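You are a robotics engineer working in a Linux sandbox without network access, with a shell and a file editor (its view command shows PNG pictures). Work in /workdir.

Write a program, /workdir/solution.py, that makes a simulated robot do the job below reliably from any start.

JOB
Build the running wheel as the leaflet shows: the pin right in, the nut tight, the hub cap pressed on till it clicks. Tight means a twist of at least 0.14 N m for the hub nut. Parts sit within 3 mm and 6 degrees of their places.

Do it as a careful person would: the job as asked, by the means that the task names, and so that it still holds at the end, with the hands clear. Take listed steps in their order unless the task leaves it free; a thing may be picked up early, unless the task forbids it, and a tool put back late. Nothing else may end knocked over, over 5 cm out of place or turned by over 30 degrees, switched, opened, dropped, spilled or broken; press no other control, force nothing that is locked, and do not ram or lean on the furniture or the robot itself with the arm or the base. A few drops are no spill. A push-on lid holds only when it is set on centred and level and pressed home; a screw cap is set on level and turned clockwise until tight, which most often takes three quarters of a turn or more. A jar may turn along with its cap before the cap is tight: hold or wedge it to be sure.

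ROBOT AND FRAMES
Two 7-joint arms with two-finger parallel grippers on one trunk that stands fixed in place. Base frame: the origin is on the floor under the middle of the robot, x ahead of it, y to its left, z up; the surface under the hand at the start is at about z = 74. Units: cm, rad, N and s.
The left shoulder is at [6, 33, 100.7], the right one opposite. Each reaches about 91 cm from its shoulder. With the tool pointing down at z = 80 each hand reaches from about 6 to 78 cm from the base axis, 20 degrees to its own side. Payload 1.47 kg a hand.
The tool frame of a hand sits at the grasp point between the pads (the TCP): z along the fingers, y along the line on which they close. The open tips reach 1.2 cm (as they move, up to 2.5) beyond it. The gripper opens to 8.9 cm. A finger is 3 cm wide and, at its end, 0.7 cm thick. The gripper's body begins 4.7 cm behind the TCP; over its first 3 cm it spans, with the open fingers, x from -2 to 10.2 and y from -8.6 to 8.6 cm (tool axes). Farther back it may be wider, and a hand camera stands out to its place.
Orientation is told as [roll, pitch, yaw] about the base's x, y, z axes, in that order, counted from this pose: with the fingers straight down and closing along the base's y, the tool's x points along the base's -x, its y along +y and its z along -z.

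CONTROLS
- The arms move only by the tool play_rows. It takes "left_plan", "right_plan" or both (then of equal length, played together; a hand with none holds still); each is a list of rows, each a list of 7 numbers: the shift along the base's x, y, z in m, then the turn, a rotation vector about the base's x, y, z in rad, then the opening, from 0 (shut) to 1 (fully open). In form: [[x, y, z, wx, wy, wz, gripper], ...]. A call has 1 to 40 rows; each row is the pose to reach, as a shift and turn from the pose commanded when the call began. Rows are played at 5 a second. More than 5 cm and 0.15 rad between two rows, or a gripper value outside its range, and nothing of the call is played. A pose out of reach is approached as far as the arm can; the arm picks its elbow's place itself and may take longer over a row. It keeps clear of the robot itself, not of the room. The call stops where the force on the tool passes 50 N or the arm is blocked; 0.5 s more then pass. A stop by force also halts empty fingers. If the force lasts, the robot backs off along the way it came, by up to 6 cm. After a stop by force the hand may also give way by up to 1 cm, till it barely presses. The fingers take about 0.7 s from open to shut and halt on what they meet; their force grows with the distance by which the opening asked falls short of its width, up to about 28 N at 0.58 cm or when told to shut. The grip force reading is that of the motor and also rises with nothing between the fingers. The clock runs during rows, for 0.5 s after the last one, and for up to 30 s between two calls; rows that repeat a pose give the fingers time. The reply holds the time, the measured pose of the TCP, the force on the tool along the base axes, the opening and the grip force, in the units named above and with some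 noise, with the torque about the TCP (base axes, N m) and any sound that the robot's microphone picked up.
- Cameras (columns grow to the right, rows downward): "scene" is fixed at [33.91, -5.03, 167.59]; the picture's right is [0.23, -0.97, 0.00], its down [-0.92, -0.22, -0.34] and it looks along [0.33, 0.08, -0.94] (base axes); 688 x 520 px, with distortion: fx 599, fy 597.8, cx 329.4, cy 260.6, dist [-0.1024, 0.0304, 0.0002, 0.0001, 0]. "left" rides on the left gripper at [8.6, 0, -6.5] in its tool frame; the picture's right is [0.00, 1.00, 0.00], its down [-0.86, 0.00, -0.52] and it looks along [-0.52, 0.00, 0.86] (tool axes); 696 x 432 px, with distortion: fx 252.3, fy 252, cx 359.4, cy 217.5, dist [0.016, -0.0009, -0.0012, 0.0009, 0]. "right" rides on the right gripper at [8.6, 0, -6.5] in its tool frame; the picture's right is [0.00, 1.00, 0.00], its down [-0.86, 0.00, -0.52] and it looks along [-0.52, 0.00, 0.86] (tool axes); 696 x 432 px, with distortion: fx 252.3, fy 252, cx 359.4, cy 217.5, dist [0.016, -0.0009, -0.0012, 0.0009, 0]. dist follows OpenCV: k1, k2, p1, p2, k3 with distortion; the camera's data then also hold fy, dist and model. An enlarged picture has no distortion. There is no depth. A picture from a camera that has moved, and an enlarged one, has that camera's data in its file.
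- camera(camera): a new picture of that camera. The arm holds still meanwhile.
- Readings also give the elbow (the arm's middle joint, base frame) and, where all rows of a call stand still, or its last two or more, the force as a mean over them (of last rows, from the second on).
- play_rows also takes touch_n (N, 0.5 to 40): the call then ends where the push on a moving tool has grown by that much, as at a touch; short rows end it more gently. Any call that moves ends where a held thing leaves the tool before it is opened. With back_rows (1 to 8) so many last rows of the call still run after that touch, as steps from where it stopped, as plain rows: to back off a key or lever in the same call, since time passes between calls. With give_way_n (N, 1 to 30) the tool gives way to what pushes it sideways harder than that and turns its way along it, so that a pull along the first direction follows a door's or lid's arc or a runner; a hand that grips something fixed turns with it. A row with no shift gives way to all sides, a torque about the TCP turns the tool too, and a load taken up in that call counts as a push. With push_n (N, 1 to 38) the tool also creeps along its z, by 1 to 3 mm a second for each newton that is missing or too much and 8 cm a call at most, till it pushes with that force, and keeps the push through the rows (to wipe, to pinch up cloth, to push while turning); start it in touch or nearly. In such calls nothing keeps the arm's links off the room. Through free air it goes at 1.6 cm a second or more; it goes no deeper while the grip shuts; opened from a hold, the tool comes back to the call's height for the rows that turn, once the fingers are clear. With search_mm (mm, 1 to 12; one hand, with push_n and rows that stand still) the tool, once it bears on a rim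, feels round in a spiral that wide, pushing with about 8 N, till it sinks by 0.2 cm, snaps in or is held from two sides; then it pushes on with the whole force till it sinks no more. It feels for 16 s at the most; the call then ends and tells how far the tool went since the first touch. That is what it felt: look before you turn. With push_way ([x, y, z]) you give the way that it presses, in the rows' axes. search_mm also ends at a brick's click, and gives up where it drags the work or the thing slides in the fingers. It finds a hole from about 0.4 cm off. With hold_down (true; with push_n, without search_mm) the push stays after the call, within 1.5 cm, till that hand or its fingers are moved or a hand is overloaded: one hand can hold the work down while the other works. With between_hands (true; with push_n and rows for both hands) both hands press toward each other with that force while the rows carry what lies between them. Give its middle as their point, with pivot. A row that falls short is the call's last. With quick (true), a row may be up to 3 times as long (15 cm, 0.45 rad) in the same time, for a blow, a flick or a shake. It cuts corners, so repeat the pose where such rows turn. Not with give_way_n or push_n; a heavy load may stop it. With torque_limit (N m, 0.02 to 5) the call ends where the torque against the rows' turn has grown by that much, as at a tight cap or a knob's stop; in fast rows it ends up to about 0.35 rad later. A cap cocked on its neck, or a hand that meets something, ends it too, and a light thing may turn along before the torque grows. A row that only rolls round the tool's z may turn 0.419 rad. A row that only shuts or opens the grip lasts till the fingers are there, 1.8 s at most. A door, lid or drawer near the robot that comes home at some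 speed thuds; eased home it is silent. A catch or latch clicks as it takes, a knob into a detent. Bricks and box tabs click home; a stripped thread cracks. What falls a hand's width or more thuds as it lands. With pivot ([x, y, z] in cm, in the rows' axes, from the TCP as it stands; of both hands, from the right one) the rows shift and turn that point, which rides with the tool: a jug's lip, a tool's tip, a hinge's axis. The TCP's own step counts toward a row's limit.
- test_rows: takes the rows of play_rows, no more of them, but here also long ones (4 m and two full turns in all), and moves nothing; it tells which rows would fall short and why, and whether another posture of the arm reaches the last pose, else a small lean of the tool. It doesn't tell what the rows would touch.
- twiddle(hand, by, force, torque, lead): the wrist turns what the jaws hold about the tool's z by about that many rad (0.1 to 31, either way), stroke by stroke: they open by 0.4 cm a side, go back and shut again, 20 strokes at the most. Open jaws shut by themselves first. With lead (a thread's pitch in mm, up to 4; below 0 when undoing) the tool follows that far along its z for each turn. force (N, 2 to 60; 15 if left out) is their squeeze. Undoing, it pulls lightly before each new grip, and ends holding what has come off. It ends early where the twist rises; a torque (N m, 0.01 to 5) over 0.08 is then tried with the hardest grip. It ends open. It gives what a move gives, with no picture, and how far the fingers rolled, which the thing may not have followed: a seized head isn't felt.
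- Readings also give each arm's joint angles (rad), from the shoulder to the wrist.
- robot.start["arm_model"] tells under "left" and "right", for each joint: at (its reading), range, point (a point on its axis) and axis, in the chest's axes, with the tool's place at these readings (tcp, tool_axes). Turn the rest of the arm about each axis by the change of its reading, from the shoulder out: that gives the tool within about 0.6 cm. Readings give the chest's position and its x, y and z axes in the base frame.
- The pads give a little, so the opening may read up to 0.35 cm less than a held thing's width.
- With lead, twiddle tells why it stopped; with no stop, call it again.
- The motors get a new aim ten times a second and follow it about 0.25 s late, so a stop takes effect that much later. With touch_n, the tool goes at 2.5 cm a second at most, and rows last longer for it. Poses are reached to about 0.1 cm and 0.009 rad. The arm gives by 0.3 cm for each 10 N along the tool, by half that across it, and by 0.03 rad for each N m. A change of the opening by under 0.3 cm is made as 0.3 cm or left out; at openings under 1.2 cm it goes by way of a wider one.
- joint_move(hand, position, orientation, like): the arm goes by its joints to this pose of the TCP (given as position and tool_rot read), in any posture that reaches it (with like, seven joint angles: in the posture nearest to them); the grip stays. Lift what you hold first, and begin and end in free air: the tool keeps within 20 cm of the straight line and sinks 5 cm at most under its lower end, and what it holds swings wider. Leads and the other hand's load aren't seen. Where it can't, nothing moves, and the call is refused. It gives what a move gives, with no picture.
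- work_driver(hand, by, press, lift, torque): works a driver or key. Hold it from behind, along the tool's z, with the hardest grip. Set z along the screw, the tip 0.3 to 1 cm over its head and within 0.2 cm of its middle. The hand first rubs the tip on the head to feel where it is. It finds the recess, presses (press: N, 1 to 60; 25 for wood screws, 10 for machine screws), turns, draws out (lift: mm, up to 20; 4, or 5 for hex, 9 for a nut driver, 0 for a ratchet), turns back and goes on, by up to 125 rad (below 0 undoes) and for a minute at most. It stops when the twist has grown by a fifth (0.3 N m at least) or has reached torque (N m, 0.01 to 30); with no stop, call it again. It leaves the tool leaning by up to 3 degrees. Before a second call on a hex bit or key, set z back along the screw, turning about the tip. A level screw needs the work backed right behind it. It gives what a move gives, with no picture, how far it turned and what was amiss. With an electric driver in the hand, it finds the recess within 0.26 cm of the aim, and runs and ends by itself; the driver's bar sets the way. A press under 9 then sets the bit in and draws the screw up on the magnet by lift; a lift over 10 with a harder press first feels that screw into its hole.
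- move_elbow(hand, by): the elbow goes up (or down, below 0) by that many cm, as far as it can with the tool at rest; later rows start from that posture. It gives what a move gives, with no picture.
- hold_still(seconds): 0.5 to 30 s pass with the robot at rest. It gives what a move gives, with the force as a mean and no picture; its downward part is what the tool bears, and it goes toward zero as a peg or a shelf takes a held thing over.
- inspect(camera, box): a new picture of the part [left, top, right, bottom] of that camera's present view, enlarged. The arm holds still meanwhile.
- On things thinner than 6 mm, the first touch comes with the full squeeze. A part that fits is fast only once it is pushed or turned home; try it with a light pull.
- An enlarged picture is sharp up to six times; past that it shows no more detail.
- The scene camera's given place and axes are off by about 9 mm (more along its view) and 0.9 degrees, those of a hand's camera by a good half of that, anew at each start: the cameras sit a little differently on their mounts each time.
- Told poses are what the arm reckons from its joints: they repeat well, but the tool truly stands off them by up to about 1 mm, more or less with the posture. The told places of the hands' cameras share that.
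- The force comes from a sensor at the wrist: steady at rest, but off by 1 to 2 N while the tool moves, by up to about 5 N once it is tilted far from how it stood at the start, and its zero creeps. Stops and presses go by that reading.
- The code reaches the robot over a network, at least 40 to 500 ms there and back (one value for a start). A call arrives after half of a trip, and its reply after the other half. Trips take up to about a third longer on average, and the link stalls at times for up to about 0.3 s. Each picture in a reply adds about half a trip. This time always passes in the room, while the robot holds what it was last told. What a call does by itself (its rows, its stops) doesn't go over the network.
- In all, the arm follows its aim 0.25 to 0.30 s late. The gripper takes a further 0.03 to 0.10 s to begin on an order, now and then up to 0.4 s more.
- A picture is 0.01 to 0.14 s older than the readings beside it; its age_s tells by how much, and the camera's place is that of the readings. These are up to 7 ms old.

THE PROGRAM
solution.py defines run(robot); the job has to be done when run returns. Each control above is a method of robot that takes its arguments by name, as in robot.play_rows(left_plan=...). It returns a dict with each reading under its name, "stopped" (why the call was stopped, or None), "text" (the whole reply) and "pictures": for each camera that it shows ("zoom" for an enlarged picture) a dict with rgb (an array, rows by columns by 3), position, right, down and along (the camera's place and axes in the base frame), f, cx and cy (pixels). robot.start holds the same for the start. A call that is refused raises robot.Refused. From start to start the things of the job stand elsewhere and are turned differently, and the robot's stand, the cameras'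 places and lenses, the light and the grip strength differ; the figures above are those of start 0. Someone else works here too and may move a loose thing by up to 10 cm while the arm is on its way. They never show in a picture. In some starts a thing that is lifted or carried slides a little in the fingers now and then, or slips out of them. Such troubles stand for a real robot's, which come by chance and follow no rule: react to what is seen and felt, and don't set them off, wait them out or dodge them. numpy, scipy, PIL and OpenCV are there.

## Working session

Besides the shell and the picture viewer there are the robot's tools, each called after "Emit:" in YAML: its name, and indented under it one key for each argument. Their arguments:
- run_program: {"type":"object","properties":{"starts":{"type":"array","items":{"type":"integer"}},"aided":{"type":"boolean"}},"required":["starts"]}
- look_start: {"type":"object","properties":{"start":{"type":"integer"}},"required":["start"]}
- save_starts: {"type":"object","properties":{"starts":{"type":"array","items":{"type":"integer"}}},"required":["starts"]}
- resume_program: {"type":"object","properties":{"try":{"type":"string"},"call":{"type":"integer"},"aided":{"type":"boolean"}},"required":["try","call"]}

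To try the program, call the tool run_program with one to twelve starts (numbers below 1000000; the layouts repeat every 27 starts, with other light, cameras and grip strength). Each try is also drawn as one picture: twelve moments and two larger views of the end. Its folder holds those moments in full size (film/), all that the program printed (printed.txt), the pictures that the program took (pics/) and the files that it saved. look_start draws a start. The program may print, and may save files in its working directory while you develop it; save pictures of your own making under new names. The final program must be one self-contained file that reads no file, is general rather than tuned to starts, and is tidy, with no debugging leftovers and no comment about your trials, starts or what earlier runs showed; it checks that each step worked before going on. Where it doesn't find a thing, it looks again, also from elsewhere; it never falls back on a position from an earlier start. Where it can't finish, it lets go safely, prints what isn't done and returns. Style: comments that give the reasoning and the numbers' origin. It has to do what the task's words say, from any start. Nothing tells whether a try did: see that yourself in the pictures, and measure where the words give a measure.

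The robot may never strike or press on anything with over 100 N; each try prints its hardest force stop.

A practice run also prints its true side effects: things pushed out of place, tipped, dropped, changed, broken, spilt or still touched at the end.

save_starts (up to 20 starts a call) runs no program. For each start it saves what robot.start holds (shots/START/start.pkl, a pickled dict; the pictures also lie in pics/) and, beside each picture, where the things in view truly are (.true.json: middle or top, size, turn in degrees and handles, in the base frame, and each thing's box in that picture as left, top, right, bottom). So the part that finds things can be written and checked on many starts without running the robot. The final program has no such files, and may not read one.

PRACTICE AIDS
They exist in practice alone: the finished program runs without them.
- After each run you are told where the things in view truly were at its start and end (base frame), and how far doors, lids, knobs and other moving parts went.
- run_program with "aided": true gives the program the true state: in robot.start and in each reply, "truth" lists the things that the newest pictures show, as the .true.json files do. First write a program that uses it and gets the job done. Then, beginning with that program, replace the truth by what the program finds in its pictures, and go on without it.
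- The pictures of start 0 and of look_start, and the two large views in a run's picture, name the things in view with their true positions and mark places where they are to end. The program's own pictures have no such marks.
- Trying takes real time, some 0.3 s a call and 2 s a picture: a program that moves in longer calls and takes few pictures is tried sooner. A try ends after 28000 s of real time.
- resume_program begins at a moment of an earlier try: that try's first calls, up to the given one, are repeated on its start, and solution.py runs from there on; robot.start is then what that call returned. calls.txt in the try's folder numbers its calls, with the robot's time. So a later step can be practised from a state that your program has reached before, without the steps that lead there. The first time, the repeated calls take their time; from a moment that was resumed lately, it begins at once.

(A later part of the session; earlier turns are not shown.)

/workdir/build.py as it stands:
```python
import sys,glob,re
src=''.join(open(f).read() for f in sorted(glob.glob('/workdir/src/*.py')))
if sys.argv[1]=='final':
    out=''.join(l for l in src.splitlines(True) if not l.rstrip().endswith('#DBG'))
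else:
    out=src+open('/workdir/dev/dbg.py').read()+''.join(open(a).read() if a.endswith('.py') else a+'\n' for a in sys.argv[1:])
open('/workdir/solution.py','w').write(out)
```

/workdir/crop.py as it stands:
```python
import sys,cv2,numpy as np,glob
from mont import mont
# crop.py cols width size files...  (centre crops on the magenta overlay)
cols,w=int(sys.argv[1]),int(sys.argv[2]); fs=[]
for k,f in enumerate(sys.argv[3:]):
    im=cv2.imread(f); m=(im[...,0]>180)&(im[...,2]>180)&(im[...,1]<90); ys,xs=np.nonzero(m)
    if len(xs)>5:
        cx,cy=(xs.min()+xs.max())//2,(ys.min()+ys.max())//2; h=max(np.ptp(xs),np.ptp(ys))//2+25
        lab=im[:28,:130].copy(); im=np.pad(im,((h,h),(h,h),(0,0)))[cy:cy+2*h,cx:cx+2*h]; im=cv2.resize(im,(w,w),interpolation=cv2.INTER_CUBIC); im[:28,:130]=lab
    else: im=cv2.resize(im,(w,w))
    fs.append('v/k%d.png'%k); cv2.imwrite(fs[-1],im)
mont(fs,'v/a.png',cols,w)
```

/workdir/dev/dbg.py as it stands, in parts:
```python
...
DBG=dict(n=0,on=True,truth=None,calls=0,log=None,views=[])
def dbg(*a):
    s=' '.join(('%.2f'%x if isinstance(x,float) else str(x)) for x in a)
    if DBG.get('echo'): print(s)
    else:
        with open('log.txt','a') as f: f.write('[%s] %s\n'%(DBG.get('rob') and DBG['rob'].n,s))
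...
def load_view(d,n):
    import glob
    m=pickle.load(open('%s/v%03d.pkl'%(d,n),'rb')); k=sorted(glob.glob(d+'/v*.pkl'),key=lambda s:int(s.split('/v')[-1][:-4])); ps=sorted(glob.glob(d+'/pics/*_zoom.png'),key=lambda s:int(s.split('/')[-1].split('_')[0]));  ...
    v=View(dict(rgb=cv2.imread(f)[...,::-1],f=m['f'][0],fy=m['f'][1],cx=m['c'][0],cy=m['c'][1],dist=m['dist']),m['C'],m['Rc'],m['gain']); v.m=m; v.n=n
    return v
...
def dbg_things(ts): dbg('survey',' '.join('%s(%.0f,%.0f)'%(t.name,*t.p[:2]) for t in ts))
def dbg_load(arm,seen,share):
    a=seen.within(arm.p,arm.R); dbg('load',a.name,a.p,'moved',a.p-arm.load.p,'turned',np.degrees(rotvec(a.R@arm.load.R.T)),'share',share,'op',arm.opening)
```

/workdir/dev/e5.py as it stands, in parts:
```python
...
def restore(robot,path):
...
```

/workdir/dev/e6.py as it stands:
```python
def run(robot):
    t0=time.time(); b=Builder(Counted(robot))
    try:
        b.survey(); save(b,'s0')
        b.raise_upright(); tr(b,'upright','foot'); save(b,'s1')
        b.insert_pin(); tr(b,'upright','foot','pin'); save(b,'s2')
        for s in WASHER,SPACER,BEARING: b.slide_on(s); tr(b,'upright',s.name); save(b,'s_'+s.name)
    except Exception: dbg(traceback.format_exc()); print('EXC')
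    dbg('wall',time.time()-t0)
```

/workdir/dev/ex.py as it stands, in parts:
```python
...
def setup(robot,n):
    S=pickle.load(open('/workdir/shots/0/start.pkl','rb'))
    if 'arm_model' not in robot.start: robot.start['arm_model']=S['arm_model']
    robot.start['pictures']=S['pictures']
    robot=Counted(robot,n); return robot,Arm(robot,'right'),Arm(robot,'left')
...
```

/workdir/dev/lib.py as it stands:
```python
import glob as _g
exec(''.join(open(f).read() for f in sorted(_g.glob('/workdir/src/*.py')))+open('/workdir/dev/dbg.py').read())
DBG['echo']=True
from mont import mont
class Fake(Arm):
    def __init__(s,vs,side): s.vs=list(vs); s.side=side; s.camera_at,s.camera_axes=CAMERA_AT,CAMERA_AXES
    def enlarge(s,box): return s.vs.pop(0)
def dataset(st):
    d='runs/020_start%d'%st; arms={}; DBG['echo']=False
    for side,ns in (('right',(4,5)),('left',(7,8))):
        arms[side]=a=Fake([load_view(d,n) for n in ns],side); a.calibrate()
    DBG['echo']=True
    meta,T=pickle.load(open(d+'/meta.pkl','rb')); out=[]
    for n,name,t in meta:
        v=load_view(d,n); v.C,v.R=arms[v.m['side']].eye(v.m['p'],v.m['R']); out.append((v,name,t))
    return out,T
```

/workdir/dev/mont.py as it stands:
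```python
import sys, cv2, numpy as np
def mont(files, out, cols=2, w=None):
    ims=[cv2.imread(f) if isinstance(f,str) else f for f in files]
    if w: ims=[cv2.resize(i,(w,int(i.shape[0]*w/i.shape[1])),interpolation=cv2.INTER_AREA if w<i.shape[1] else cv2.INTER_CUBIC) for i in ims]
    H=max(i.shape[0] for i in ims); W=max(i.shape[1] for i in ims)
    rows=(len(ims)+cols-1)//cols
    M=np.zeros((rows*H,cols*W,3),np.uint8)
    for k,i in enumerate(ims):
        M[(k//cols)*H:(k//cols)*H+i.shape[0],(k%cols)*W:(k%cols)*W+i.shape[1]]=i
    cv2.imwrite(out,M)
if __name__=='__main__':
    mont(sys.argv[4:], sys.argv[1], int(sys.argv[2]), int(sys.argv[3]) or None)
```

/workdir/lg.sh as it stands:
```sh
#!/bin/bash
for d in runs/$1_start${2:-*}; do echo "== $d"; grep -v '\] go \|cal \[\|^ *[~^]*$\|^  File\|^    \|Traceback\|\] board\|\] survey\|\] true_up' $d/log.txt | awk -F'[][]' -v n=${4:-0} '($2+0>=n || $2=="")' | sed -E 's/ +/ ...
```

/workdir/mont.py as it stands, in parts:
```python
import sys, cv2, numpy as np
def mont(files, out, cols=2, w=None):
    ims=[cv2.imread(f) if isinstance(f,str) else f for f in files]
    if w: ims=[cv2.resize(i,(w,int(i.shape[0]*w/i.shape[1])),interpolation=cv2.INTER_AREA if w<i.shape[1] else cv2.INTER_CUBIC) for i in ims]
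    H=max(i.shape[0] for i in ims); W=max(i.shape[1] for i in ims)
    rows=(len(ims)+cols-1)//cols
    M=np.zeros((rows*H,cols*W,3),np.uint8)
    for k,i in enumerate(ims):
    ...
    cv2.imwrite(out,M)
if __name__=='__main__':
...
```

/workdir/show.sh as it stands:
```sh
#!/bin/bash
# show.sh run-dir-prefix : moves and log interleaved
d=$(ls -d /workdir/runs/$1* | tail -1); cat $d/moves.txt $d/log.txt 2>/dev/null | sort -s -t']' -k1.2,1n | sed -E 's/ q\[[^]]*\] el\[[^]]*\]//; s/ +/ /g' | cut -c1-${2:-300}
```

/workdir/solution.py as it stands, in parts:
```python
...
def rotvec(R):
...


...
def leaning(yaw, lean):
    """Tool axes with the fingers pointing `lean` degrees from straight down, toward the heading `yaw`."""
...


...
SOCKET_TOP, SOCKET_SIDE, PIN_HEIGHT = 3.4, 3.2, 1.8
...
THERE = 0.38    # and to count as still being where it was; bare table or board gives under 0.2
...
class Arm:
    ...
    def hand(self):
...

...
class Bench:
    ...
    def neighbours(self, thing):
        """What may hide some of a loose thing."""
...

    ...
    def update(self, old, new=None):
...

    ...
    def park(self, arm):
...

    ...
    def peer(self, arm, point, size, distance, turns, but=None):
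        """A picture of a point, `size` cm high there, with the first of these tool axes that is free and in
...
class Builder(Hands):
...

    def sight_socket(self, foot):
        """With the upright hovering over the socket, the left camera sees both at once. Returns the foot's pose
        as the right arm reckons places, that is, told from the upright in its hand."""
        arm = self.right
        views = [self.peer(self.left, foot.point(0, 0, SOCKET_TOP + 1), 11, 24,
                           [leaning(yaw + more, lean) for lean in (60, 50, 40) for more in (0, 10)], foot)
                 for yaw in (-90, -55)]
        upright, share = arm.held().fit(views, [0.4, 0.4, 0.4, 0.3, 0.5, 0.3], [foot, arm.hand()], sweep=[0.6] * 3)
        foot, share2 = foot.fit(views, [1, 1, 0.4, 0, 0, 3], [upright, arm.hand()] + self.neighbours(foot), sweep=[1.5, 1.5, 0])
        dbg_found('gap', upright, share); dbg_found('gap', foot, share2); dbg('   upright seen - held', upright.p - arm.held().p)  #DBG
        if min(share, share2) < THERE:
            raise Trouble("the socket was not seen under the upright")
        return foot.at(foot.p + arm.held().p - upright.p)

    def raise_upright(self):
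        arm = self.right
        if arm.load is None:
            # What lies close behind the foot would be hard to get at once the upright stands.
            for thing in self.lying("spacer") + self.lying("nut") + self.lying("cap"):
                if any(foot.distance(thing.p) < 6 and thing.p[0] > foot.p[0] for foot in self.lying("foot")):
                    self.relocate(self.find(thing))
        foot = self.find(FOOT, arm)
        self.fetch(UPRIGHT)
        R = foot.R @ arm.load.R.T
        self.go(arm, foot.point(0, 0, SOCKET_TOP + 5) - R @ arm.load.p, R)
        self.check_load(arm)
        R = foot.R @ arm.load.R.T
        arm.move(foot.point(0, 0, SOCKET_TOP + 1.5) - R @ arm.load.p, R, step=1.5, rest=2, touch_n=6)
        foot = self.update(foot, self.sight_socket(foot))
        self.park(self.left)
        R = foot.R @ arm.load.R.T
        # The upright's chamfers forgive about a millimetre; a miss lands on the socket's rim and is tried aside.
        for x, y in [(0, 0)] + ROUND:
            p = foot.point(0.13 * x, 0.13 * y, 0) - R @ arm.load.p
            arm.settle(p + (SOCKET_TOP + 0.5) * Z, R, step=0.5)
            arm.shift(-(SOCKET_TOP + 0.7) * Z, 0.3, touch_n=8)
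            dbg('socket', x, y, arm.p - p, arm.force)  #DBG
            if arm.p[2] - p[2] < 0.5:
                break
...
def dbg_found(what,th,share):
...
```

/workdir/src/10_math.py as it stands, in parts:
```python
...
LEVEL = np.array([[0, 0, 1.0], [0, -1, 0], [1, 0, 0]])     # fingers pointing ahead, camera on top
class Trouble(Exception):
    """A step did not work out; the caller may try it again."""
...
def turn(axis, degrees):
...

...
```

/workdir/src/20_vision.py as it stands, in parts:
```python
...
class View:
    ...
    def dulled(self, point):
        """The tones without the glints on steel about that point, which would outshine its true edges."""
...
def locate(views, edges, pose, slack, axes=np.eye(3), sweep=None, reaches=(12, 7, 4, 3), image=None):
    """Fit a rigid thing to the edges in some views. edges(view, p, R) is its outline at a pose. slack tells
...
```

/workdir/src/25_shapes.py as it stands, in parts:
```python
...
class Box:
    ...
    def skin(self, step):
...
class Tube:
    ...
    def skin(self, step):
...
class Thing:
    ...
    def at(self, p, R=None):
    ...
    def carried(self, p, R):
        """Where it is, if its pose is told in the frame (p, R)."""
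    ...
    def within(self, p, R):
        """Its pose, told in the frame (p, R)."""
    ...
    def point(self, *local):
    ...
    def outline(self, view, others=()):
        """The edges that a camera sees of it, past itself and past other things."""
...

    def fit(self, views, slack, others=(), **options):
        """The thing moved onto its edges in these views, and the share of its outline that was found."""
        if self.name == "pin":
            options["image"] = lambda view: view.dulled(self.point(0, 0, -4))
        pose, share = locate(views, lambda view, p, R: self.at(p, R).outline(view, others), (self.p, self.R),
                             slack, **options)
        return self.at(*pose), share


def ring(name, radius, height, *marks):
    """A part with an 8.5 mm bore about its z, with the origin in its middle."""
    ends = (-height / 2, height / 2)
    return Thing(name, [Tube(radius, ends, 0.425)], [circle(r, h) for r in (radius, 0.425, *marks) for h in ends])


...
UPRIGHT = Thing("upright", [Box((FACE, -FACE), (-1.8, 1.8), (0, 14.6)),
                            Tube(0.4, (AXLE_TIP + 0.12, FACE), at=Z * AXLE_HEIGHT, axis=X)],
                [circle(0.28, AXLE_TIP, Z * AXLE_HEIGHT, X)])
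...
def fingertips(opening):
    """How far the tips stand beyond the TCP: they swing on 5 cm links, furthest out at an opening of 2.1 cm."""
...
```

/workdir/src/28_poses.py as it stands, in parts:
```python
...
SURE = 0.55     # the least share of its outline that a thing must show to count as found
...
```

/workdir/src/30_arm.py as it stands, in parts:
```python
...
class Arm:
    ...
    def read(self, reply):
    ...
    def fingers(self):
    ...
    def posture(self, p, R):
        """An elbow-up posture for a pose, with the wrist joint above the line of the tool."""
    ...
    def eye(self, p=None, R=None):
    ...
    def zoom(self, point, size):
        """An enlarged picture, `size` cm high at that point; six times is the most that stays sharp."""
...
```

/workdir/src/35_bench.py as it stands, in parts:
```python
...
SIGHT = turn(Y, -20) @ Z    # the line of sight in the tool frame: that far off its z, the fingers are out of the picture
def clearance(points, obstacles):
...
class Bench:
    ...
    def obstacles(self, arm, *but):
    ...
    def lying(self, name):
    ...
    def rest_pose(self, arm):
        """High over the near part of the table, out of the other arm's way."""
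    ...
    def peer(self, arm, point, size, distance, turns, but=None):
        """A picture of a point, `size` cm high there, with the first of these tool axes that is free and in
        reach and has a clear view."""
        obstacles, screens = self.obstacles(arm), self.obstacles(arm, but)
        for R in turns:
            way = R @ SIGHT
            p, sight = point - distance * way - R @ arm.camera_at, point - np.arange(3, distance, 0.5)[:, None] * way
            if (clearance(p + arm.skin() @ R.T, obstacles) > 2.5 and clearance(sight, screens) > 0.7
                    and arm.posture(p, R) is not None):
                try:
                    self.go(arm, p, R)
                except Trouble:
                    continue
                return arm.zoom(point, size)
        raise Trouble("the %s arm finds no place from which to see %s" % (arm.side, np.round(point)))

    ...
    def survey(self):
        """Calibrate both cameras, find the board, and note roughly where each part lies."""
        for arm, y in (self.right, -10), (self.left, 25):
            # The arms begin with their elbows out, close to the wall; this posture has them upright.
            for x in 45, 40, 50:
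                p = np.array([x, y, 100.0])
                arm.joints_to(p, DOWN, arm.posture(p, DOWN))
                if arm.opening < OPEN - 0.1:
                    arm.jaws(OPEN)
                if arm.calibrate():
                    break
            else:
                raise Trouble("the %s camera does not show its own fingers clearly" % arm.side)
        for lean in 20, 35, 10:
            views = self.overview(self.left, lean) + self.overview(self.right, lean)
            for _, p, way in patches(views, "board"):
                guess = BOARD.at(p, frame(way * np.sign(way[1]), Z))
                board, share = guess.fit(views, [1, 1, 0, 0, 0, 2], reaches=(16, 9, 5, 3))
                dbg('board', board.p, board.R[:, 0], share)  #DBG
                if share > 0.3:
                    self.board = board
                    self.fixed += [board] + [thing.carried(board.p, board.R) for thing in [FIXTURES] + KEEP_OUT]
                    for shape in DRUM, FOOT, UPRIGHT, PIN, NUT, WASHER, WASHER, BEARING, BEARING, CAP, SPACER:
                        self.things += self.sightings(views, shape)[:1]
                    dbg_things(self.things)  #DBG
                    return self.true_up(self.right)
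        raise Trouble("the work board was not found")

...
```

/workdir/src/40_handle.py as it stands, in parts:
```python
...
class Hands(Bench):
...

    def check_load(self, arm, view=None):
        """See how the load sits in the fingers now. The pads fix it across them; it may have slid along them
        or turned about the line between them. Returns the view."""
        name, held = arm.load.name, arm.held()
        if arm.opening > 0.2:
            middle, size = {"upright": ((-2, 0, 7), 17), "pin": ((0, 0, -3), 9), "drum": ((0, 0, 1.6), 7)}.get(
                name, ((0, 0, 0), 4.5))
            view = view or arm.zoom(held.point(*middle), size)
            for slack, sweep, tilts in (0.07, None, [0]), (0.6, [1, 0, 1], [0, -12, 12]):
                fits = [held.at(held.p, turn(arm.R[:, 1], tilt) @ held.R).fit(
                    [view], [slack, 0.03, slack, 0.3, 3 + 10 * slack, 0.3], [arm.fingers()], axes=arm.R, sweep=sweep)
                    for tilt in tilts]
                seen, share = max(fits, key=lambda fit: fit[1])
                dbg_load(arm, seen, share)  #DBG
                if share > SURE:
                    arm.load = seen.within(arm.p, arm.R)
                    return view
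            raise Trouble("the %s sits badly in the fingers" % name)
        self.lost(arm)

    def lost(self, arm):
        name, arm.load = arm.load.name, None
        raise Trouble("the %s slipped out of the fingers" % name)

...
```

View /workdir/v/a.png

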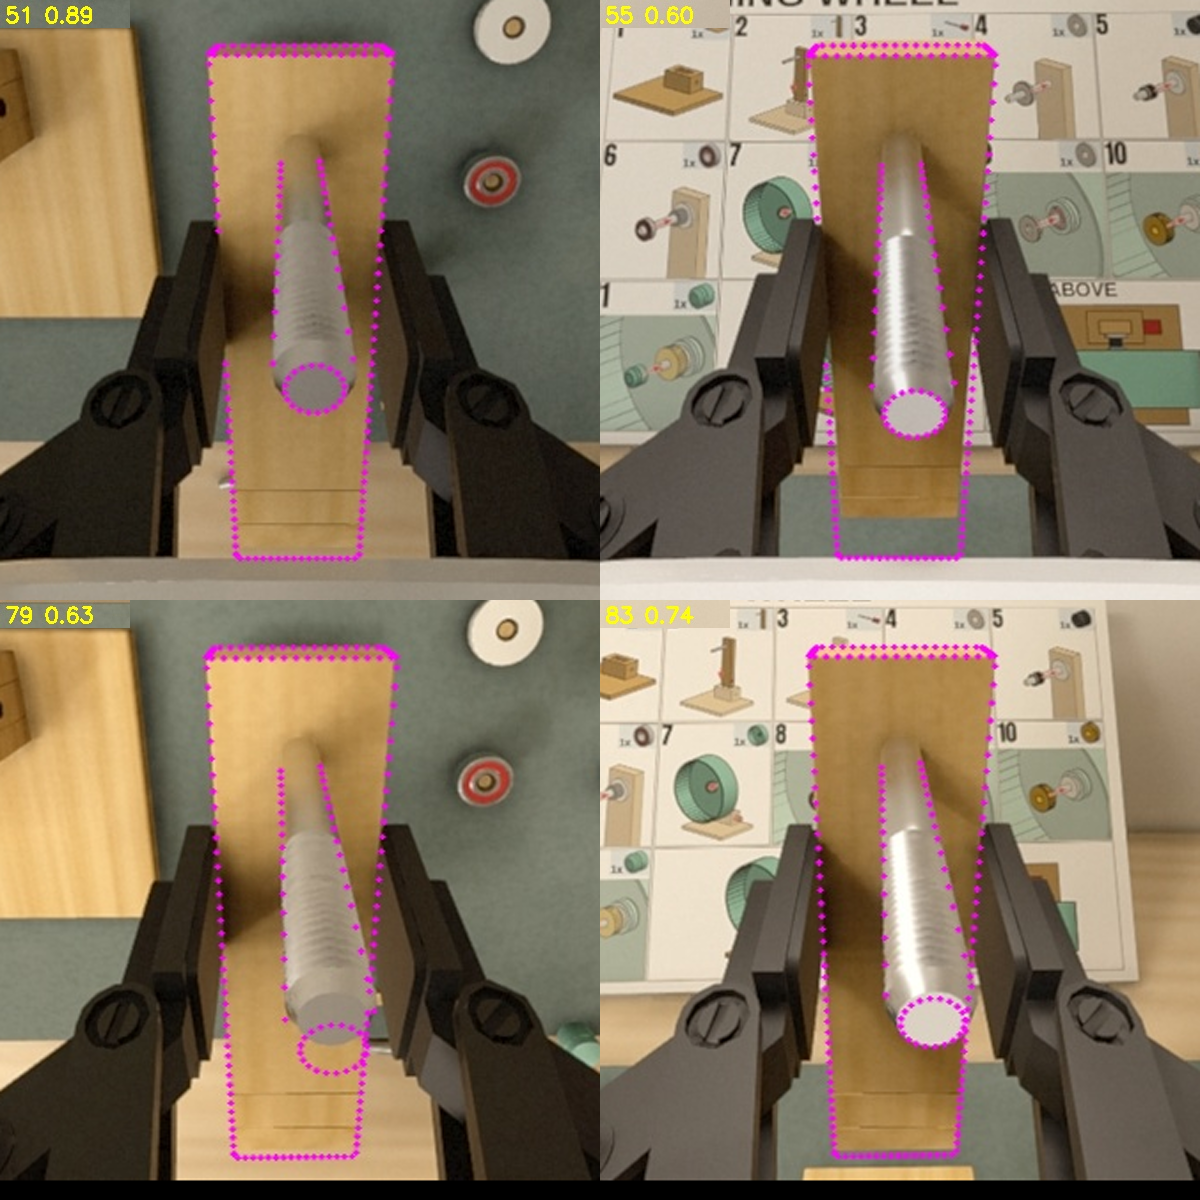

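```bash
cd /workdir; cat > dev/sub.py <<'EOF'
def sub(f,a,b):
    f=[g for g in __import__('glob').glob('/workdir/src/%s*'%f)][0]
    s=open(f).read(); assert s.count(a)==1,(f,s.count(a),a); open(f,'w').write(s.replace(a,b))
def cut(f,a,b,new):
    f=[g for g in __import__('glob').glob('/workdir/src/%s*'%f)][0]
    s=open(f).read(); i=s.index(a); j=s.index(b,i) if b else len(s); open(f,'w').write(s[:i]+new+s[j:])
EOF
python3 - <<'EOF'
from dev.sub import *
cut('25','    def fit(self','def ring(','''    def fit(self, views, slack, others=(), about=None, **options):
        """The thing moved onto its edges in these views, and the share of its outline that was found.
        The slack is that of the point `about`, or else of its origin."""
        if self.name == "pin":
            options["image"] = lambda view: view.dulled(self.point(0, 0, -4))
        start = (self.p if about is None else about, np.eye(3))
        local = self.within(*start)
        pose, share = locate(views, lambda view, p, R: local.carried(p, R).outline(view, others), start, slack, **options)
        return local.carried(*pose), share


''')
cut('40','    def check_load(','    def lost(','''    def check_load(self, arm, view=None):
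        """See how the load sits in the fingers now. The pads fix it across them; it may have slid along them
        or turned about the line between them."""
        if arm.opening < 0.2:
            self.lost(arm)
        held, pads = arm.held(), arm.p + (fingertips(arm.opening) - 0.5) * arm.R[:, 2]
        middle, size = {"upright": ((-2, 0, 7), 17), "pin": ((0, 0, -3), 9), "drum": ((0, 0, 1.6), 7)}.get(
            held.name, ((0, 0, 0), 4.5))
        view, fits = view or arm.zoom(held.point(*middle), size), []
        for slack, tilt in [(0.1, 0)] + [(0.5, tilt) for tilt in (0, 3, -3, 7, -7, 13, -13, 22, -22)]:
            seen, share = held.within(pads, np.eye(3)).carried(pads, turn(arm.R[:, 1], tilt)).fit(
                [view], [slack, 0.03, slack, 0.3, 4, 0.3], [arm.fingers()], about=pads, axes=arm.R,
                sweep=[0.8, 0, 0.8] if fits else None)
            fits.append((share + 0.06 * (not fits) - 0.003 * abs(tilt), seen))      # unmoved is likelier
            if fits[-1][0] > 0.86:
                break
        share, seen = max(fits, key=lambda fit: fit[0])
        dbg_load(arm, seen, share, len(fits))  #DBG
        if share < SURE:
            raise Trouble("the %s sits badly in the fingers" % held.name)
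        arm.load = seen.within(arm.p, arm.R)

''')
sub('35','np.arange(3, distance, 0.5)','np.arange(size / 2, distance, 0.5)')
sub('35','if share > 0.3:','if share > 0.2:')
s=open('dev/dbg.py').read().replace('def dbg_load(arm,seen,share):','def dbg_load(arm,seen,share,n):').replace("'op',arm.opening)","'op',arm.opening,'n',n)"); open('dev/dbg.py','w').write(s)
EOF
cat > dev/t3.py <<'EOF'
import sys; sys.path.insert(0,'.')
exec(open('dev/lib.py').read())
for st,n,p in ((32,51,[-9.25,0,.7]),(32,55,[-9.25,-.02,.61]),(27,79,[-9.27,0,.73]),(27,83,[-9.26,0,.78]),(4,80,[-9.19,0,.75]),(4,84,[-9.18,0,.83])):
    v=load_view('runs/024_start%d'%st,n); a=Fake([],'right'); a.p,a.R,a.opening=v.m['p'],v.m['R'],v.m['op']
    a.load=UPRIGHT.at(p,(turn(Y,-10)@LEVEL).T); t=time.time(); Hands.check_load(None,a,v); print(time.time()-t)
EOF
python3 dev/t3.py
```

```text
load upright [-9.24 -0.03  0.6 ] moved [ 0.01 -0.03 -0.1 ] turned [ 0.09 -1.09  0.06] share 0.94 op 3.60 n 1
0.03655385971069336
load upright [-9.46  0.01  1.83] moved [-0.21  0.03  1.22] turned [-0.03  3.66 -0.11] share 0.85 op 3.60 n 10
0.4985060691833496
load upright [-9.31  0.01  0.99] moved [-0.04  0.01  0.26] turned [0.18 0.79 0.02] share 0.85 op 3.60 n 10
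0.49566078186035156
load upright [-9.27  0.02  0.52] moved [-0.01  0.02 -0.26] turned [ 0.05 -1.49 -0.02] share 0.87 op 3.60 n 1
0.03197979927062988
load upright [-9.23 -0.01  1.12] moved [-0.04 -0.01  0.37] turned [ 0.02  1.36 -0.01] share 0.86 op 3.60 n 1
0.03221702575683594
load upright [-9.59 -0.02  1.16] moved [-0.41 -0.02  0.33] turned [0.02 0.36 0.03] share 0.85 op 3.60 n 10
0.4978938102722168
```

```bash
cd /workdir; python3 - <<'EOF'
from dev.sub import *
cut('50','    def sight_socket(','    def raise_upright(','''    def sight_socket(self, foot):
        """With the upright hovering over the socket, the left camera sees both at once, so that its own
        errors drop out of the way from one to the other."""
        arm = self.right
        views = [self.peer(self.left, foot.point(0, 0, SOCKET_TOP + 2), 14, 24,
                           [leaning(yaw + more, lean) for lean in (60, 50, 40) for more in (0, 10)], foot)
                 for yaw in (-90, -55)]
        self.park(self.left)
        upright, share = arm.held().fit(views, [0.6, 0.4, 0.4, 0.3, 3, 0.3], [foot, arm.hand()], sweep=[0.9, 0.5, 0.5])
        seen, share2 = foot.fit(views, [1, 1, 0.4, 0, 0, 3], [upright, arm.hand()] + self.neighbours(foot),
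                                sweep=[1.5, 1.5, 0])
        dbg_found('gap', upright, share); dbg_found('gap', seen, share2); dbg('   upright seen - held', upright.p - arm.held().p, np.degrees(rotvec(upright.R)))  #DBG
        if min(share, share2) < THERE:
            raise Trouble("the socket was not seen under the upright")
        arm.load = upright.within(arm.p, arm.R)
        return self.update(foot, seen)

''')
sub('50','''        foot = self.update(foot, self.sight_socket(foot))
        self.park(self.left)
''','''        foot = self.sight_socket(foot)
''')
EOF
python3 build.py dev/e5.py dev/e6.py; python3 -c "exec(open('solution.py').read())"
```

```text
(no output)
```

Emit:
run_program:
  starts: [32,7,4]
  aided: true

```text
start 32: the program ran to its end; ended at 75 s after 59 calls; force stops 0; side effects: runner upright is still touched; picture: runs/025_start32/film.png
truly, at the start (base frame, cm): wheel upright middle [63.7, -4.2, 79.8], turned -90.0 degrees; locking pin middle [46.0, -3.7, 74.6], turned -69.0 degrees; nylon washer middle [70.5, -12.2, 75.9], turned -90.0 degrees; nylon washer middle [70.5, -18.7, 75.9], turned -90.0 degrees; axle spacer middle [59.5, -9.4, 75.5], turned -85.0 degrees; ball bearing middle [64.5, -12.2, 76.0], turned -90.0 degrees; ball bearing middle [64.5, -18.7, 76.0], turned -90.0 degrees; wheel drum middle [59.3, 31.0, 78.0], turned 89.0 degrees; hub nut middle [60.3, -20.9, 75.6], turned -16.0 degrees; hub cap middle [45.2, -21.5, 74.8], turned -89.0 degrees; blue t-shirt middle [73.2, -38.7, 77.5], its own corners (two of the hem, then the upper outer ends) [[65.5, -39.4, 74.5], [72.7, -38.5, 74.5], [78.3, -48.8, 74.5], [67.8, -31.2, 74.5]], the middle of its top edge [81.8, -41.1, 74.9],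 20% lying open; laundry basket middle [73.0, -40.0, 78.0], turned -90.0 degrees; running wheel work board middle [63.0, 9.3, 75.1], turned -90.0 degrees; wheel foot middle [64.0, 9.3, 77.1], turned -90.0 degrees
truly, at the end (base frame, cm): wheel upright middle [64.7, 9.3, 88.2], turned -90.0 degrees; locking pin middle [46.0, -3.7, 74.6], turned -69.0 degrees; nylon washer middle [70.5, -12.2, 75.9], turned -90.0 degrees; nylon washer middle [70.5, -18.7, 75.9], turned -90.0 degrees; axle spacer middle [59.5, -9.4, 75.5], turned -85.0 degrees; ball bearing middle [64.5, -12.2, 76.0], turned -90.0 degrees; ball bearing middle [64.5, -18.7, 76.0], turned -90.0 degrees; wheel drum middle [59.3, 31.0, 78.0], turned 89.0 degrees; hub nut middle [60.3, -20.9, 75.6], turned -16.0 degrees; hub cap middle [45.2, -21.5, 74.8], turned -89.0 degrees; wheel foot middle [64.0, 9.3, 77.1], turned -90.0 degrees; running wheel work board middle [63.0, 9.3, 75.1], turned -90.0 degrees; leaflet middle [89.3, 8.1, 87.3], turned -90.0 degrees
EXC

start 7: the program ran to its end; ended at 94 s after 59 calls; force stops 0; side effects: runner upright is still touched; picture: runs/025_start7/film.png
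truly, at the start (base frame, cm): wheel upright middle [68.7, -9.2, 79.8], turned -90.0 degrees; locking pin middle [54.5, -16.6, 75.4], turned -33.0 degrees; nylon washer middle [75.5, -17.2, 75.9], turned -90.0 degrees; nylon washer middle [75.5, -23.7, 75.9], turned -90.0 degrees; axle spacer middle [80.6, -9.8, 75.5], turned 67.0 degrees; ball bearing middle [69.5, -17.2, 76.0], turned -90.0 degrees; ball bearing middle [69.5, -23.7, 76.0], turned -90.0 degrees; wheel drum middle [73.1, 26.9, 78.0], turned -167.0 degrees; hub nut middle [62.5, -29.4, 75.6], turned -77.0 degrees; hub cap middle [56.0, -31.6, 74.8], turned 92.0 degrees; running wheel work board middle [68.0, 4.3, 75.1], turned -90.0 degrees; wheel foot middle [69.0, 4.3, 77.1], turned -90.0 degrees
truly, at the end (base frame, cm): wheel upright middle [69.6, 4.2, 88.3], turned -90.0 degrees; locking pin middle [54.5, -16.6, 75.4], turned -33.0 degrees; nylon washer middle [75.5, -17.2, 75.9], turned -90.0 degrees; nylon washer middle [75.5, -23.7, 75.9], turned -90.0 degrees; axle spacer middle [80.6, -9.8, 75.5], turned 67.0 degrees; ball bearing middle [69.5, -17.2, 76.0], turned -90.0 degrees; ball bearing middle [69.5, -23.7, 76.0], turned -90.0 degrees; wheel drum middle [73.1, 26.9, 78.0], turned -167.0 degrees; hub nut middle [62.5, -29.4, 75.6], turned -77.0 degrees; hub cap middle [56.0, -31.6, 74.8], turned 92.0 degrees; wheel foot middle [69.0, 4.3, 77.1], turned -90.0 degrees; running wheel work board middle [68.0, 4.3, 75.1], turned -90.0 degrees; leaflet middle [96.5, 2.3, 87.3], turned -88.0 degrees
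EXC

start 4: the program ran to its end; ended at 136 s after 86 calls; force stops 0; side effects: runner upright is still touched; picture: runs/025_start4/film.png
truly, at the start (base frame, cm): wheel upright middle [63.7, -9.2, 79.8], turned -90.0 degrees; locking pin middle [51.8, -11.3, 76.1], turned -90.0 degrees; nylon washer middle [70.5, -17.2, 75.9], turned -90.0 degrees; nylon washer middle [70.5, -23.7, 75.9], turned -90.0 degrees; axle spacer middle [74.7, 0.2, 75.5], turned 60.0 degrees; ball bearing middle [64.5, -17.2, 76.0], turned -90.0 degrees; ball bearing middle [64.5, -23.7, 76.0], turned -90.0 degrees; wheel drum middle [67.1, 24.8, 78.0], turned -13.0 degrees; hub nut middle [56.9, -25.4, 75.6], turned -4.0 degrees; hub cap middle [44.9, -23.8, 74.8], turned 96.0 degrees; wheel foot middle [64.0, 4.3, 77.1], turned -90.0 degrees; running wheel work board middle [63.0, 4.3, 75.1], turned -90.0 degrees
truly, at the end (base frame, cm): wheel upright middle [65.2, 4.3, 86.5], turned -90.0 degrees; locking pin middle [51.8, -11.3, 76.1], turned -90.0 degrees; nylon washer middle [70.5, -17.2, 75.9], turned -90.0 degrees; nylon washer middle [70.5, -23.7, 75.9], turned -90.0 degrees; axle spacer middle [42.8, -9.6, 74.6], turned 4.0 degrees; ball bearing middle [64.5, -17.2, 76.0], turned -90.0 degrees; ball bearing middle [64.5, -23.7, 76.0], turned -90.0 degrees; wheel drum middle [67.1, 24.8, 78.0], turned -13.0 degrees; hub nut middle [56.9, -25.4, 75.6], turned -4.0 degrees; hub cap middle [44.9, -23.8, 74.8], turned 96.0 degrees; wheel foot middle [64.0, 4.3, 77.1], turned -90.0 degrees; running wheel work board middle [63.0, 4.3, 75.1], turned -90.0 degrees; leaflet middle [91.1, 10.0, 87.3], turned -86.0 degrees
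EXC
```

```bash
cd /workdir; ./lg.sh 025 '*' 170 45
```

```text
== runs/025_start32
[51] load upright [-9.3 -0.01 0.63] moved [-0. -0.01 -0.13] turned [-0.05 -1.26 -0.11] share 0.95 op 3.60 n 1
[55] load upright [-9.32 -0.04 0.66] moved [-0.02 -0.03 0.03] turned [0.06 0.08 0.14] share 0.90 op 3.60 n 1
<run_path>.Trouble: the left arm finds no place from which to see [68. 9. 81.]
[59] wall 75.51
== runs/025_start4
[48] load spacer [-0.67 -0.01 2.45] moved [ 0.03 -0.01 -0.04] turned [-0.1 0.52 -0.07] share 0.85 op 1.57 n 10
[61] examine foot [67.93 4.26 75.6 ] tilt 0.2 yaw 0.0 share 0.89 err [-0.07 -0.04 -0.3 ] (0 yaw -90.0)
[67] examine upright [56.34 -9.24 76.7 ] tilt 91.4 yaw 0.0 share 0.75 err [ 0.02 -0.04 -0.09] (0 yaw -90.0)
[67] grip upright z [ 0.17 -0. -0.98] y [ 0. -1. 0.] depth 0.15 gap 1.40
[71] above upright [56.3 -9.24 76.59] tilt 90.0 yaw 0.1 share 0.74 err [-0.1 -0.03 -0.01] (0 yaw -90.0)
[78] load upright [-9.26 0. 1.04] moved [-0.02 0. 0.35] turned [ 0.1 1.43 -0.04] share 0.86 op 3.60 n 1
[82] load upright [-9.89 -0.01 1.61] moved [-0.63 -0.01 0.57] turned [-0.3 -0.4 -0.01] share 0.56 op 3.60 n 10
<run_path>.Trouble: the left arm finds no place from which to see [68. 4. 81.]
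[86] wall 162.02
== runs/025_start7
[51] load upright [-9.3 0.02 0.73] moved [-0.02 0.02 0.02] turned [-0.22 -0.56 -0.23] share 1.00 op 3.59 n 1
[55] load upright [-9.32 -0. 0.83] moved [-0.03 -0.02 0.1 ] turned [0.05 0.32 0.1 ] share 1.00 op 3.59 n 1
<run_path>.Trouble: the left arm finds no place from which to see [73. 4. 81.]
[59] wall 90.23
```

```bash
cd /workdir; cat >> dev/lib.py <<'EOF'
exec(open('/workdir/dev/e5.py').read())
def offline(path):
    class Rb: Refused=KeyError
    r=Rb(); r.start=pickle.load(open('/workdir/shots/0/start.pkl','rb')); b=restore(r,path); DBG['rob']=None
    for a in b.left,b.right: put(a,*b.rest_pose(a)); a.opening=a.grip
    return b
def put(a,p,R): a.p,a.R=np.array(p,float),R; a.q=a.posture(a.p,R)
EOF
cat > dev/t3.py <<'EOF'
import sys; sys.path.insert(0,'.')
exec(open('dev/lib.py').read())
for st in 32,7,4:
  b=offline('runs/025_start%d/s0.pkl'%st); foot=b.lying('foot')[0]; a=b.right; a.opening=3.6
  a.load=UPRIGHT.at([-9.3,0,.7],(turn(Y,-10)@LEVEL).T); R=foot.R@a.load.R.T; put(a,foot.point(0,0,4.9)-R@a.load.p,R); b.update(b.lying('upright')[0])
  arm=b.left; point=foot.point(0,0,5.4)
  for yaw in (-130,-120,-105,-90,-70,-60,-55,-45):
    o=[]
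    for lean in (70,60,50,40):
        R=leaning(yaw,lean); way=R@SIGHT; p=point-24*way-R@arm.camera_at; sight=point-np.arange(7,24,.5)[:,None]*way
        o.append('%5.1f %5.1f %d'%(clearance(p+arm.skin()@R.T,b.obstacles(arm)),clearance(sight,b.obstacles(arm,foot)),arm.posture(p,R) is not None))
    print(st,yaw,' | '.join(o))
EOF
python3 dev/t3.py; rm -f v/a.png; python3 crop.py 3 500 runs/025_start4/f078.jpg runs/025_start4/f082.jpg $(ls runs/025_start32/pics/*zoom.png | tail -1)
```

```text
32 -130  -0.3   2.7 0 |   3.4   2.2 0 |   6.2   1.5 0 |   5.3   0.8 0
32 -120   3.3   2.8 0 |   5.5   1.9 0 |   5.9   1.2 0 |   4.3   0.5 0
32 -105   2.0   2.7 0 |   5.5   1.8 1 |   4.5   1.1 1 |   3.7   0.3 1
32 -90   2.0   2.6 1 |   5.0   1.7 1 |   3.5   0.8 1 |   1.7   0.2 1
32 -70   3.2   1.3 1 |   2.3   1.4 1 |   0.9   0.6 1 |  -0.5  -0.4 1
32 -60   1.7   0.9 1 |   0.7   0.7 1 |  -0.6   0.4 1 |  -1.0  -0.6 1
32 -55   1.7   0.8 1 |   0.7   0.3 1 |  -0.5   0.2 1 |  -0.9  -0.6 1
32 -45  -0.4   0.2 1 |  -1.2  -0.5 1 |  -1.6  -0.1 1 |  -1.2  -0.6 1
7 -130  -0.2   2.7 0 |   3.3   2.2 0 |   7.7   1.5 0 |   6.5   0.8 0
7 -120   3.3   2.8 0 |   6.3   1.9 0 |   6.8   1.2 0 |   5.1   0.5 0
7 -105   3.7   2.7 0 |   7.4   1.8 0 |   5.7   1.1 0 |   4.7   0.3 0
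7 -90   4.1   2.6 1 |   6.6   1.7 1 |   4.7   0.8 1 |   2.5   0.2 1
7 -70   3.7   1.3 1 |   4.0   1.4 1 |   2.2   0.6 1 |   1.3  -0.4 1
7 -60   3.5   0.9 1 |   2.2   0.7 1 |   0.8   0.4 1 |   0.7  -0.6 1
7 -55   2.6   0.8 1 |   1.4   0.3 1 |   0.4   0.2 1 |   0.7  -0.6 1
7 -45   1.3   0.2 1 |   0.2  -0.5 1 |  -0.1  -0.1 1 |  -0.1  -0.6 1
4 -130  -0.5   2.7 0 |   2.8   2.2 0 |   7.1   1.5 0 |   6.4   0.8 0
4 -120   2.5   2.8 0 |   5.8   1.9 0 |   6.7   1.2 0 |   5.1   0.5 0
4 -105   2.5   2.7 0 |   6.2   1.8 1 |   5.5   1.1 1 |   4.5   0.3 1
4 -90   2.5   2.6 1 |   6.2   1.7 1 |   4.6   0.8 1 |   2.6   0.2 1
4 -70   2.5   1.3 1 |   3.6   1.4 1 |   2.1   0.6 1 |   0.6  -0.4 1
4 -60   2.5   0.9 1 |   1.9   0.7 1 |   0.4   0.4 1 |  -0.0  -0.6 1
4 -55   2.3   0.8 1 |   1.2   0.3 1 |  -0.0   0.2 1 |  -0.2  -0.6 1
4 -45   0.9   0.2 1 |  -0.0  -0.5 1 |  -0.8  -0.1 1 |  -0.5  -0.6 1
```

View /workdir/v/a.png

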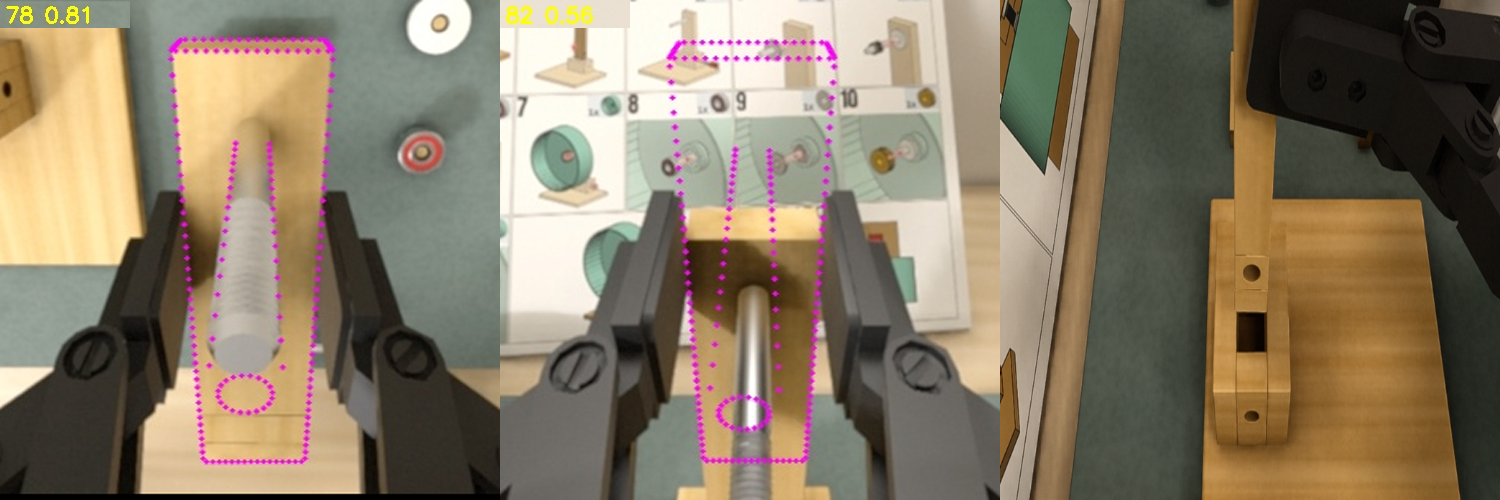

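```bash
cd /workdir; ./show.sh 025_start4 230 | awk -F'[][]' '$2>=72' ; sed -n '74,86p' runs/025_start4/calls.txt | cut -c1-200; cat runs/025_start4/printed.txt | head
```

```text
 views = [self.peer(self.left, foot.point(0, 0, SOCKET_TOP + 2), 14, 24,
 [leaning(yaw + more, lean) for lean in (60, 50, 40) for more in (0, 10)], foot)
[72] 113.4 r p[64.75 -9.25 82.31] z[ 0.17 0. -0.99] y[ 0. -1. 0.] op 5.00 F[-0.5 -0.5 -0.6] T[ 0.09 -0.08 0. ] 
[73] 115.6 r p[65.29 -9.27 78.88] z[ 0.17 0. -0.99] y[ 0. -1. 0.] op 5.00 F[-0.5 -0.5 -0.9] T[ 0.08 -0.11 0.01] 
[74] 117.0 r p[65.29 -9.23 78.86] z[ 0.17 0. -0.99] y[ 0. -1. 0.] op 3.60 F[-0.34 -0.7 -0.48] T[ 0.15 -0.1 0.02] 
[75] 118.3 r p[65.26 -9.24 80.38] z[ 0.17 0. -0.99] y[ 0. -1. 0.] op 3.60 F[-0.8 -0.3 -2.1] T[ 0.05 -0.15 -0.01] 
[76] 119.9 r p[65.28 -9.26 86.89] z[ 0.17 0. -0.99] y[ 0. -1. -0.] op 3.60 F[-0.8 -0.5 -2.2] T[ 0.08 -0.14 0.01] 
[77] 121.1 r p[65.29 -9.25 86.88] z[ 0.17 0. -0.99] y[ 0. -1. 0.] op 3.60 F[-0.65 -0.45 -1.81] T[ 0.05 -0.1 0. ] 
[78] load upright [-9.26 0. 1.04] moved [-0.02 0. 0.35] turned [ 0.1 1.43 -0.04] share 0.86 op 3.60 n 1
[78] go right [65.53 4.25 93.31] 1 2.00
[79] 123.2 r p[61.29 -9.2 94.93] z[ 0.17 0. -0.99] y[ 0. -1. -0.] op 3.60 F[-0.3 -0.4 -1. ] T[ 0.06 -0.04 0. ] 
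[80] 127.1 r p[65.54 4.28 93.34] z[ 0.99 -0.01 0.15] y[-0.01 -1. 0. ] op 3.60 F[-0.4 -0.4 -2. ] T[ 0. -0.3 0.01] 
[81] 128.4 r p[65.51 4.27 93.32] z[ 0.99 -0.01 0.15] y[-0.01 -1. 0. ] op 3.60 F[-0.38 -0.44 -1.72] T[ 0.03 -0.23 0.02] 
[82] load upright [-9.89 -0.01 1.61] moved [-0.63 -0.01 0.57] turned [-0.3 -0.4 -0.01] share 0.56 op 3.60 n 10
[83] 130.6 r p[65.49 4.26 93.3 ] z[ 0.99 -0. 0.16] y[-0. -1. -0.] op 3.60 F[-0.8 -0.2 -1.7] T[ 0.02 -0.31 -0.02] stopped in row 2 (right hand): the force on the tool changed by as much as was asked; the commanded pose now lies on 
[83] go left [67.77 18.68 88.97] 0 2.00
[84] 134.7 l p[67.76 18.75 88.97] z[ 0. -0.87 -0.5 ] y[-1. -0. -0.] op 2.75 F[-0.4 0.2 -0.2] T[-0.08 0. 0.07] 
[85] 135.9 l p[67.76 18.75 88.97] z[ 0. -0.87 -0.5 ] y[-1. -0. -0.] op 2.75 F[-0.51 0.16 -0.2 ] T[-0.08 0. 0.07] 
[86] Traceback (most recent call last):
[86] wall 162.02
74 117.0 s play_rows
75 118.3 s play_rows
76 119.9 s play_rows
77 121.1 s hold_still
78 121.4 s inspect
79 123.2 s joint_move
80 127.1 s joint_move
81 128.4 s hold_still
82 128.6 s inspect
83 130.6 s play_rows
84 134.7 s joint_move
85 135.9 s hold_still
86 136.1 s inspect
EXC
```

```bash
cd /workdir; sed -i 's/24\*way/31*way/; s/np.arange(7,24,.5)/np.arange(7,31,.5)/; s/(-130,-120,-105,-90,-70,-60,-55,-45)/(-105,-95,-90,-70,-60,-55)/; s/32,7,4/32,7/' dev/t3.py; python3 dev/t3.py
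```

```text
32 -105   6.5   2.7 0 |  10.2   1.8 0 |   7.8   1.1 0 |   5.7   0.3 1
32 -95   6.5   2.6 1 |   9.8   1.7 1 |   7.3   0.9 1 |   5.1   0.2 1
32 -90   6.5   2.6 1 |   9.5   1.7 1 |   7.0   0.8 1 |   5.0   0.2 1
32 -70   6.5   1.3 1 |   6.5   1.4 1 |   4.4   0.6 1 |   4.6  -0.4 1
32 -60   6.2   0.9 1 |   4.4   0.7 1 |   3.5   0.4 1 |   3.6  -0.6 1
32 -55   4.9   0.8 1 |   3.3   0.3 1 |   2.9   0.2 1 |   2.7  -0.6 1
7 -105   8.2   2.7 0 |  11.7   1.8 0 |   8.9   1.1 0 |   6.9   0.3 0
7 -95   8.2   2.6 0 |  11.5   1.7 0 |   8.6   0.9 1 |   6.7   0.2 0
7 -90   8.2   2.6 1 |  11.1   1.7 1 |   8.2   0.8 1 |   6.7   0.2 1
7 -70   8.2   1.3 1 |   8.2   1.4 1 |   6.2   0.6 1 |   6.2  -0.4 1
7 -60   8.1   0.9 1 |   6.1   0.7 1 |   5.2   0.4 1 |   4.5  -0.6 1
7 -55   6.8   0.8 1 |   4.9   0.3 1 |   5.2   0.2 1 |   3.6  -0.6 1
```

```bash
cd /workdir; python3 - <<'EOF'
from dev.sub import *
sub('50','''14, 24,
                           [leaning(yaw + more, lean) for lean in (60, 50, 40) for more in (0, 10)], foot)
                 for yaw in (-90, -55)]''','''14, 30,
                           [leaning(yaw, lean) for yaw in yaws for lean in (60, 70)], foot)
                 for yaws in ((-90, -82), (-60, -68))]''')
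sub('50','sweep=[0.9, 0.5, 0.5])','sweep=[1, 0.4, 1])')
sub('40','sweep=[0.8, 0, 0.8] if fits','sweep=[size / 4, 0, 0.8] if fits')
EOF
cat > dev/t3.py <<'EOF'
import sys; sys.path.insert(0,'.')
exec(open('dev/lib.py').read())
for st,n,p in ((4,78,[-9.24,0,.69]),(4,82,[-9.26,0,1.04])):
    v=load_view('runs/025_start%d'%st,n); a=Fake([],'right'); a.p,a.R,a.opening=v.m['p'],v.m['R'],v.m['op']
    a.load=UPRIGHT.at(p,(turn(Y,-10)@LEVEL).T); t=time.time(); Hands.check_load(None,a,v); print(time.time()-t)
EOF
python3 dev/t3.py; python3 build.py dev/e5.py dev/e6.py; python3 -c "exec(open('solution.py').read())"
```

```text
load upright [-9.26 -0.    1.04] moved [-0.02 -0.    0.35] turned [ 0.02  1.52 -0.04] share 0.86 op 3.60 n 1
0.04123091697692871
load upright [-11.85  -0.     1.4 ] moved [-2.59 -0.    0.36] turned [-0.09  1.54 -0.11] share 0.63 op 3.60 n 10
0.572573184967041
```

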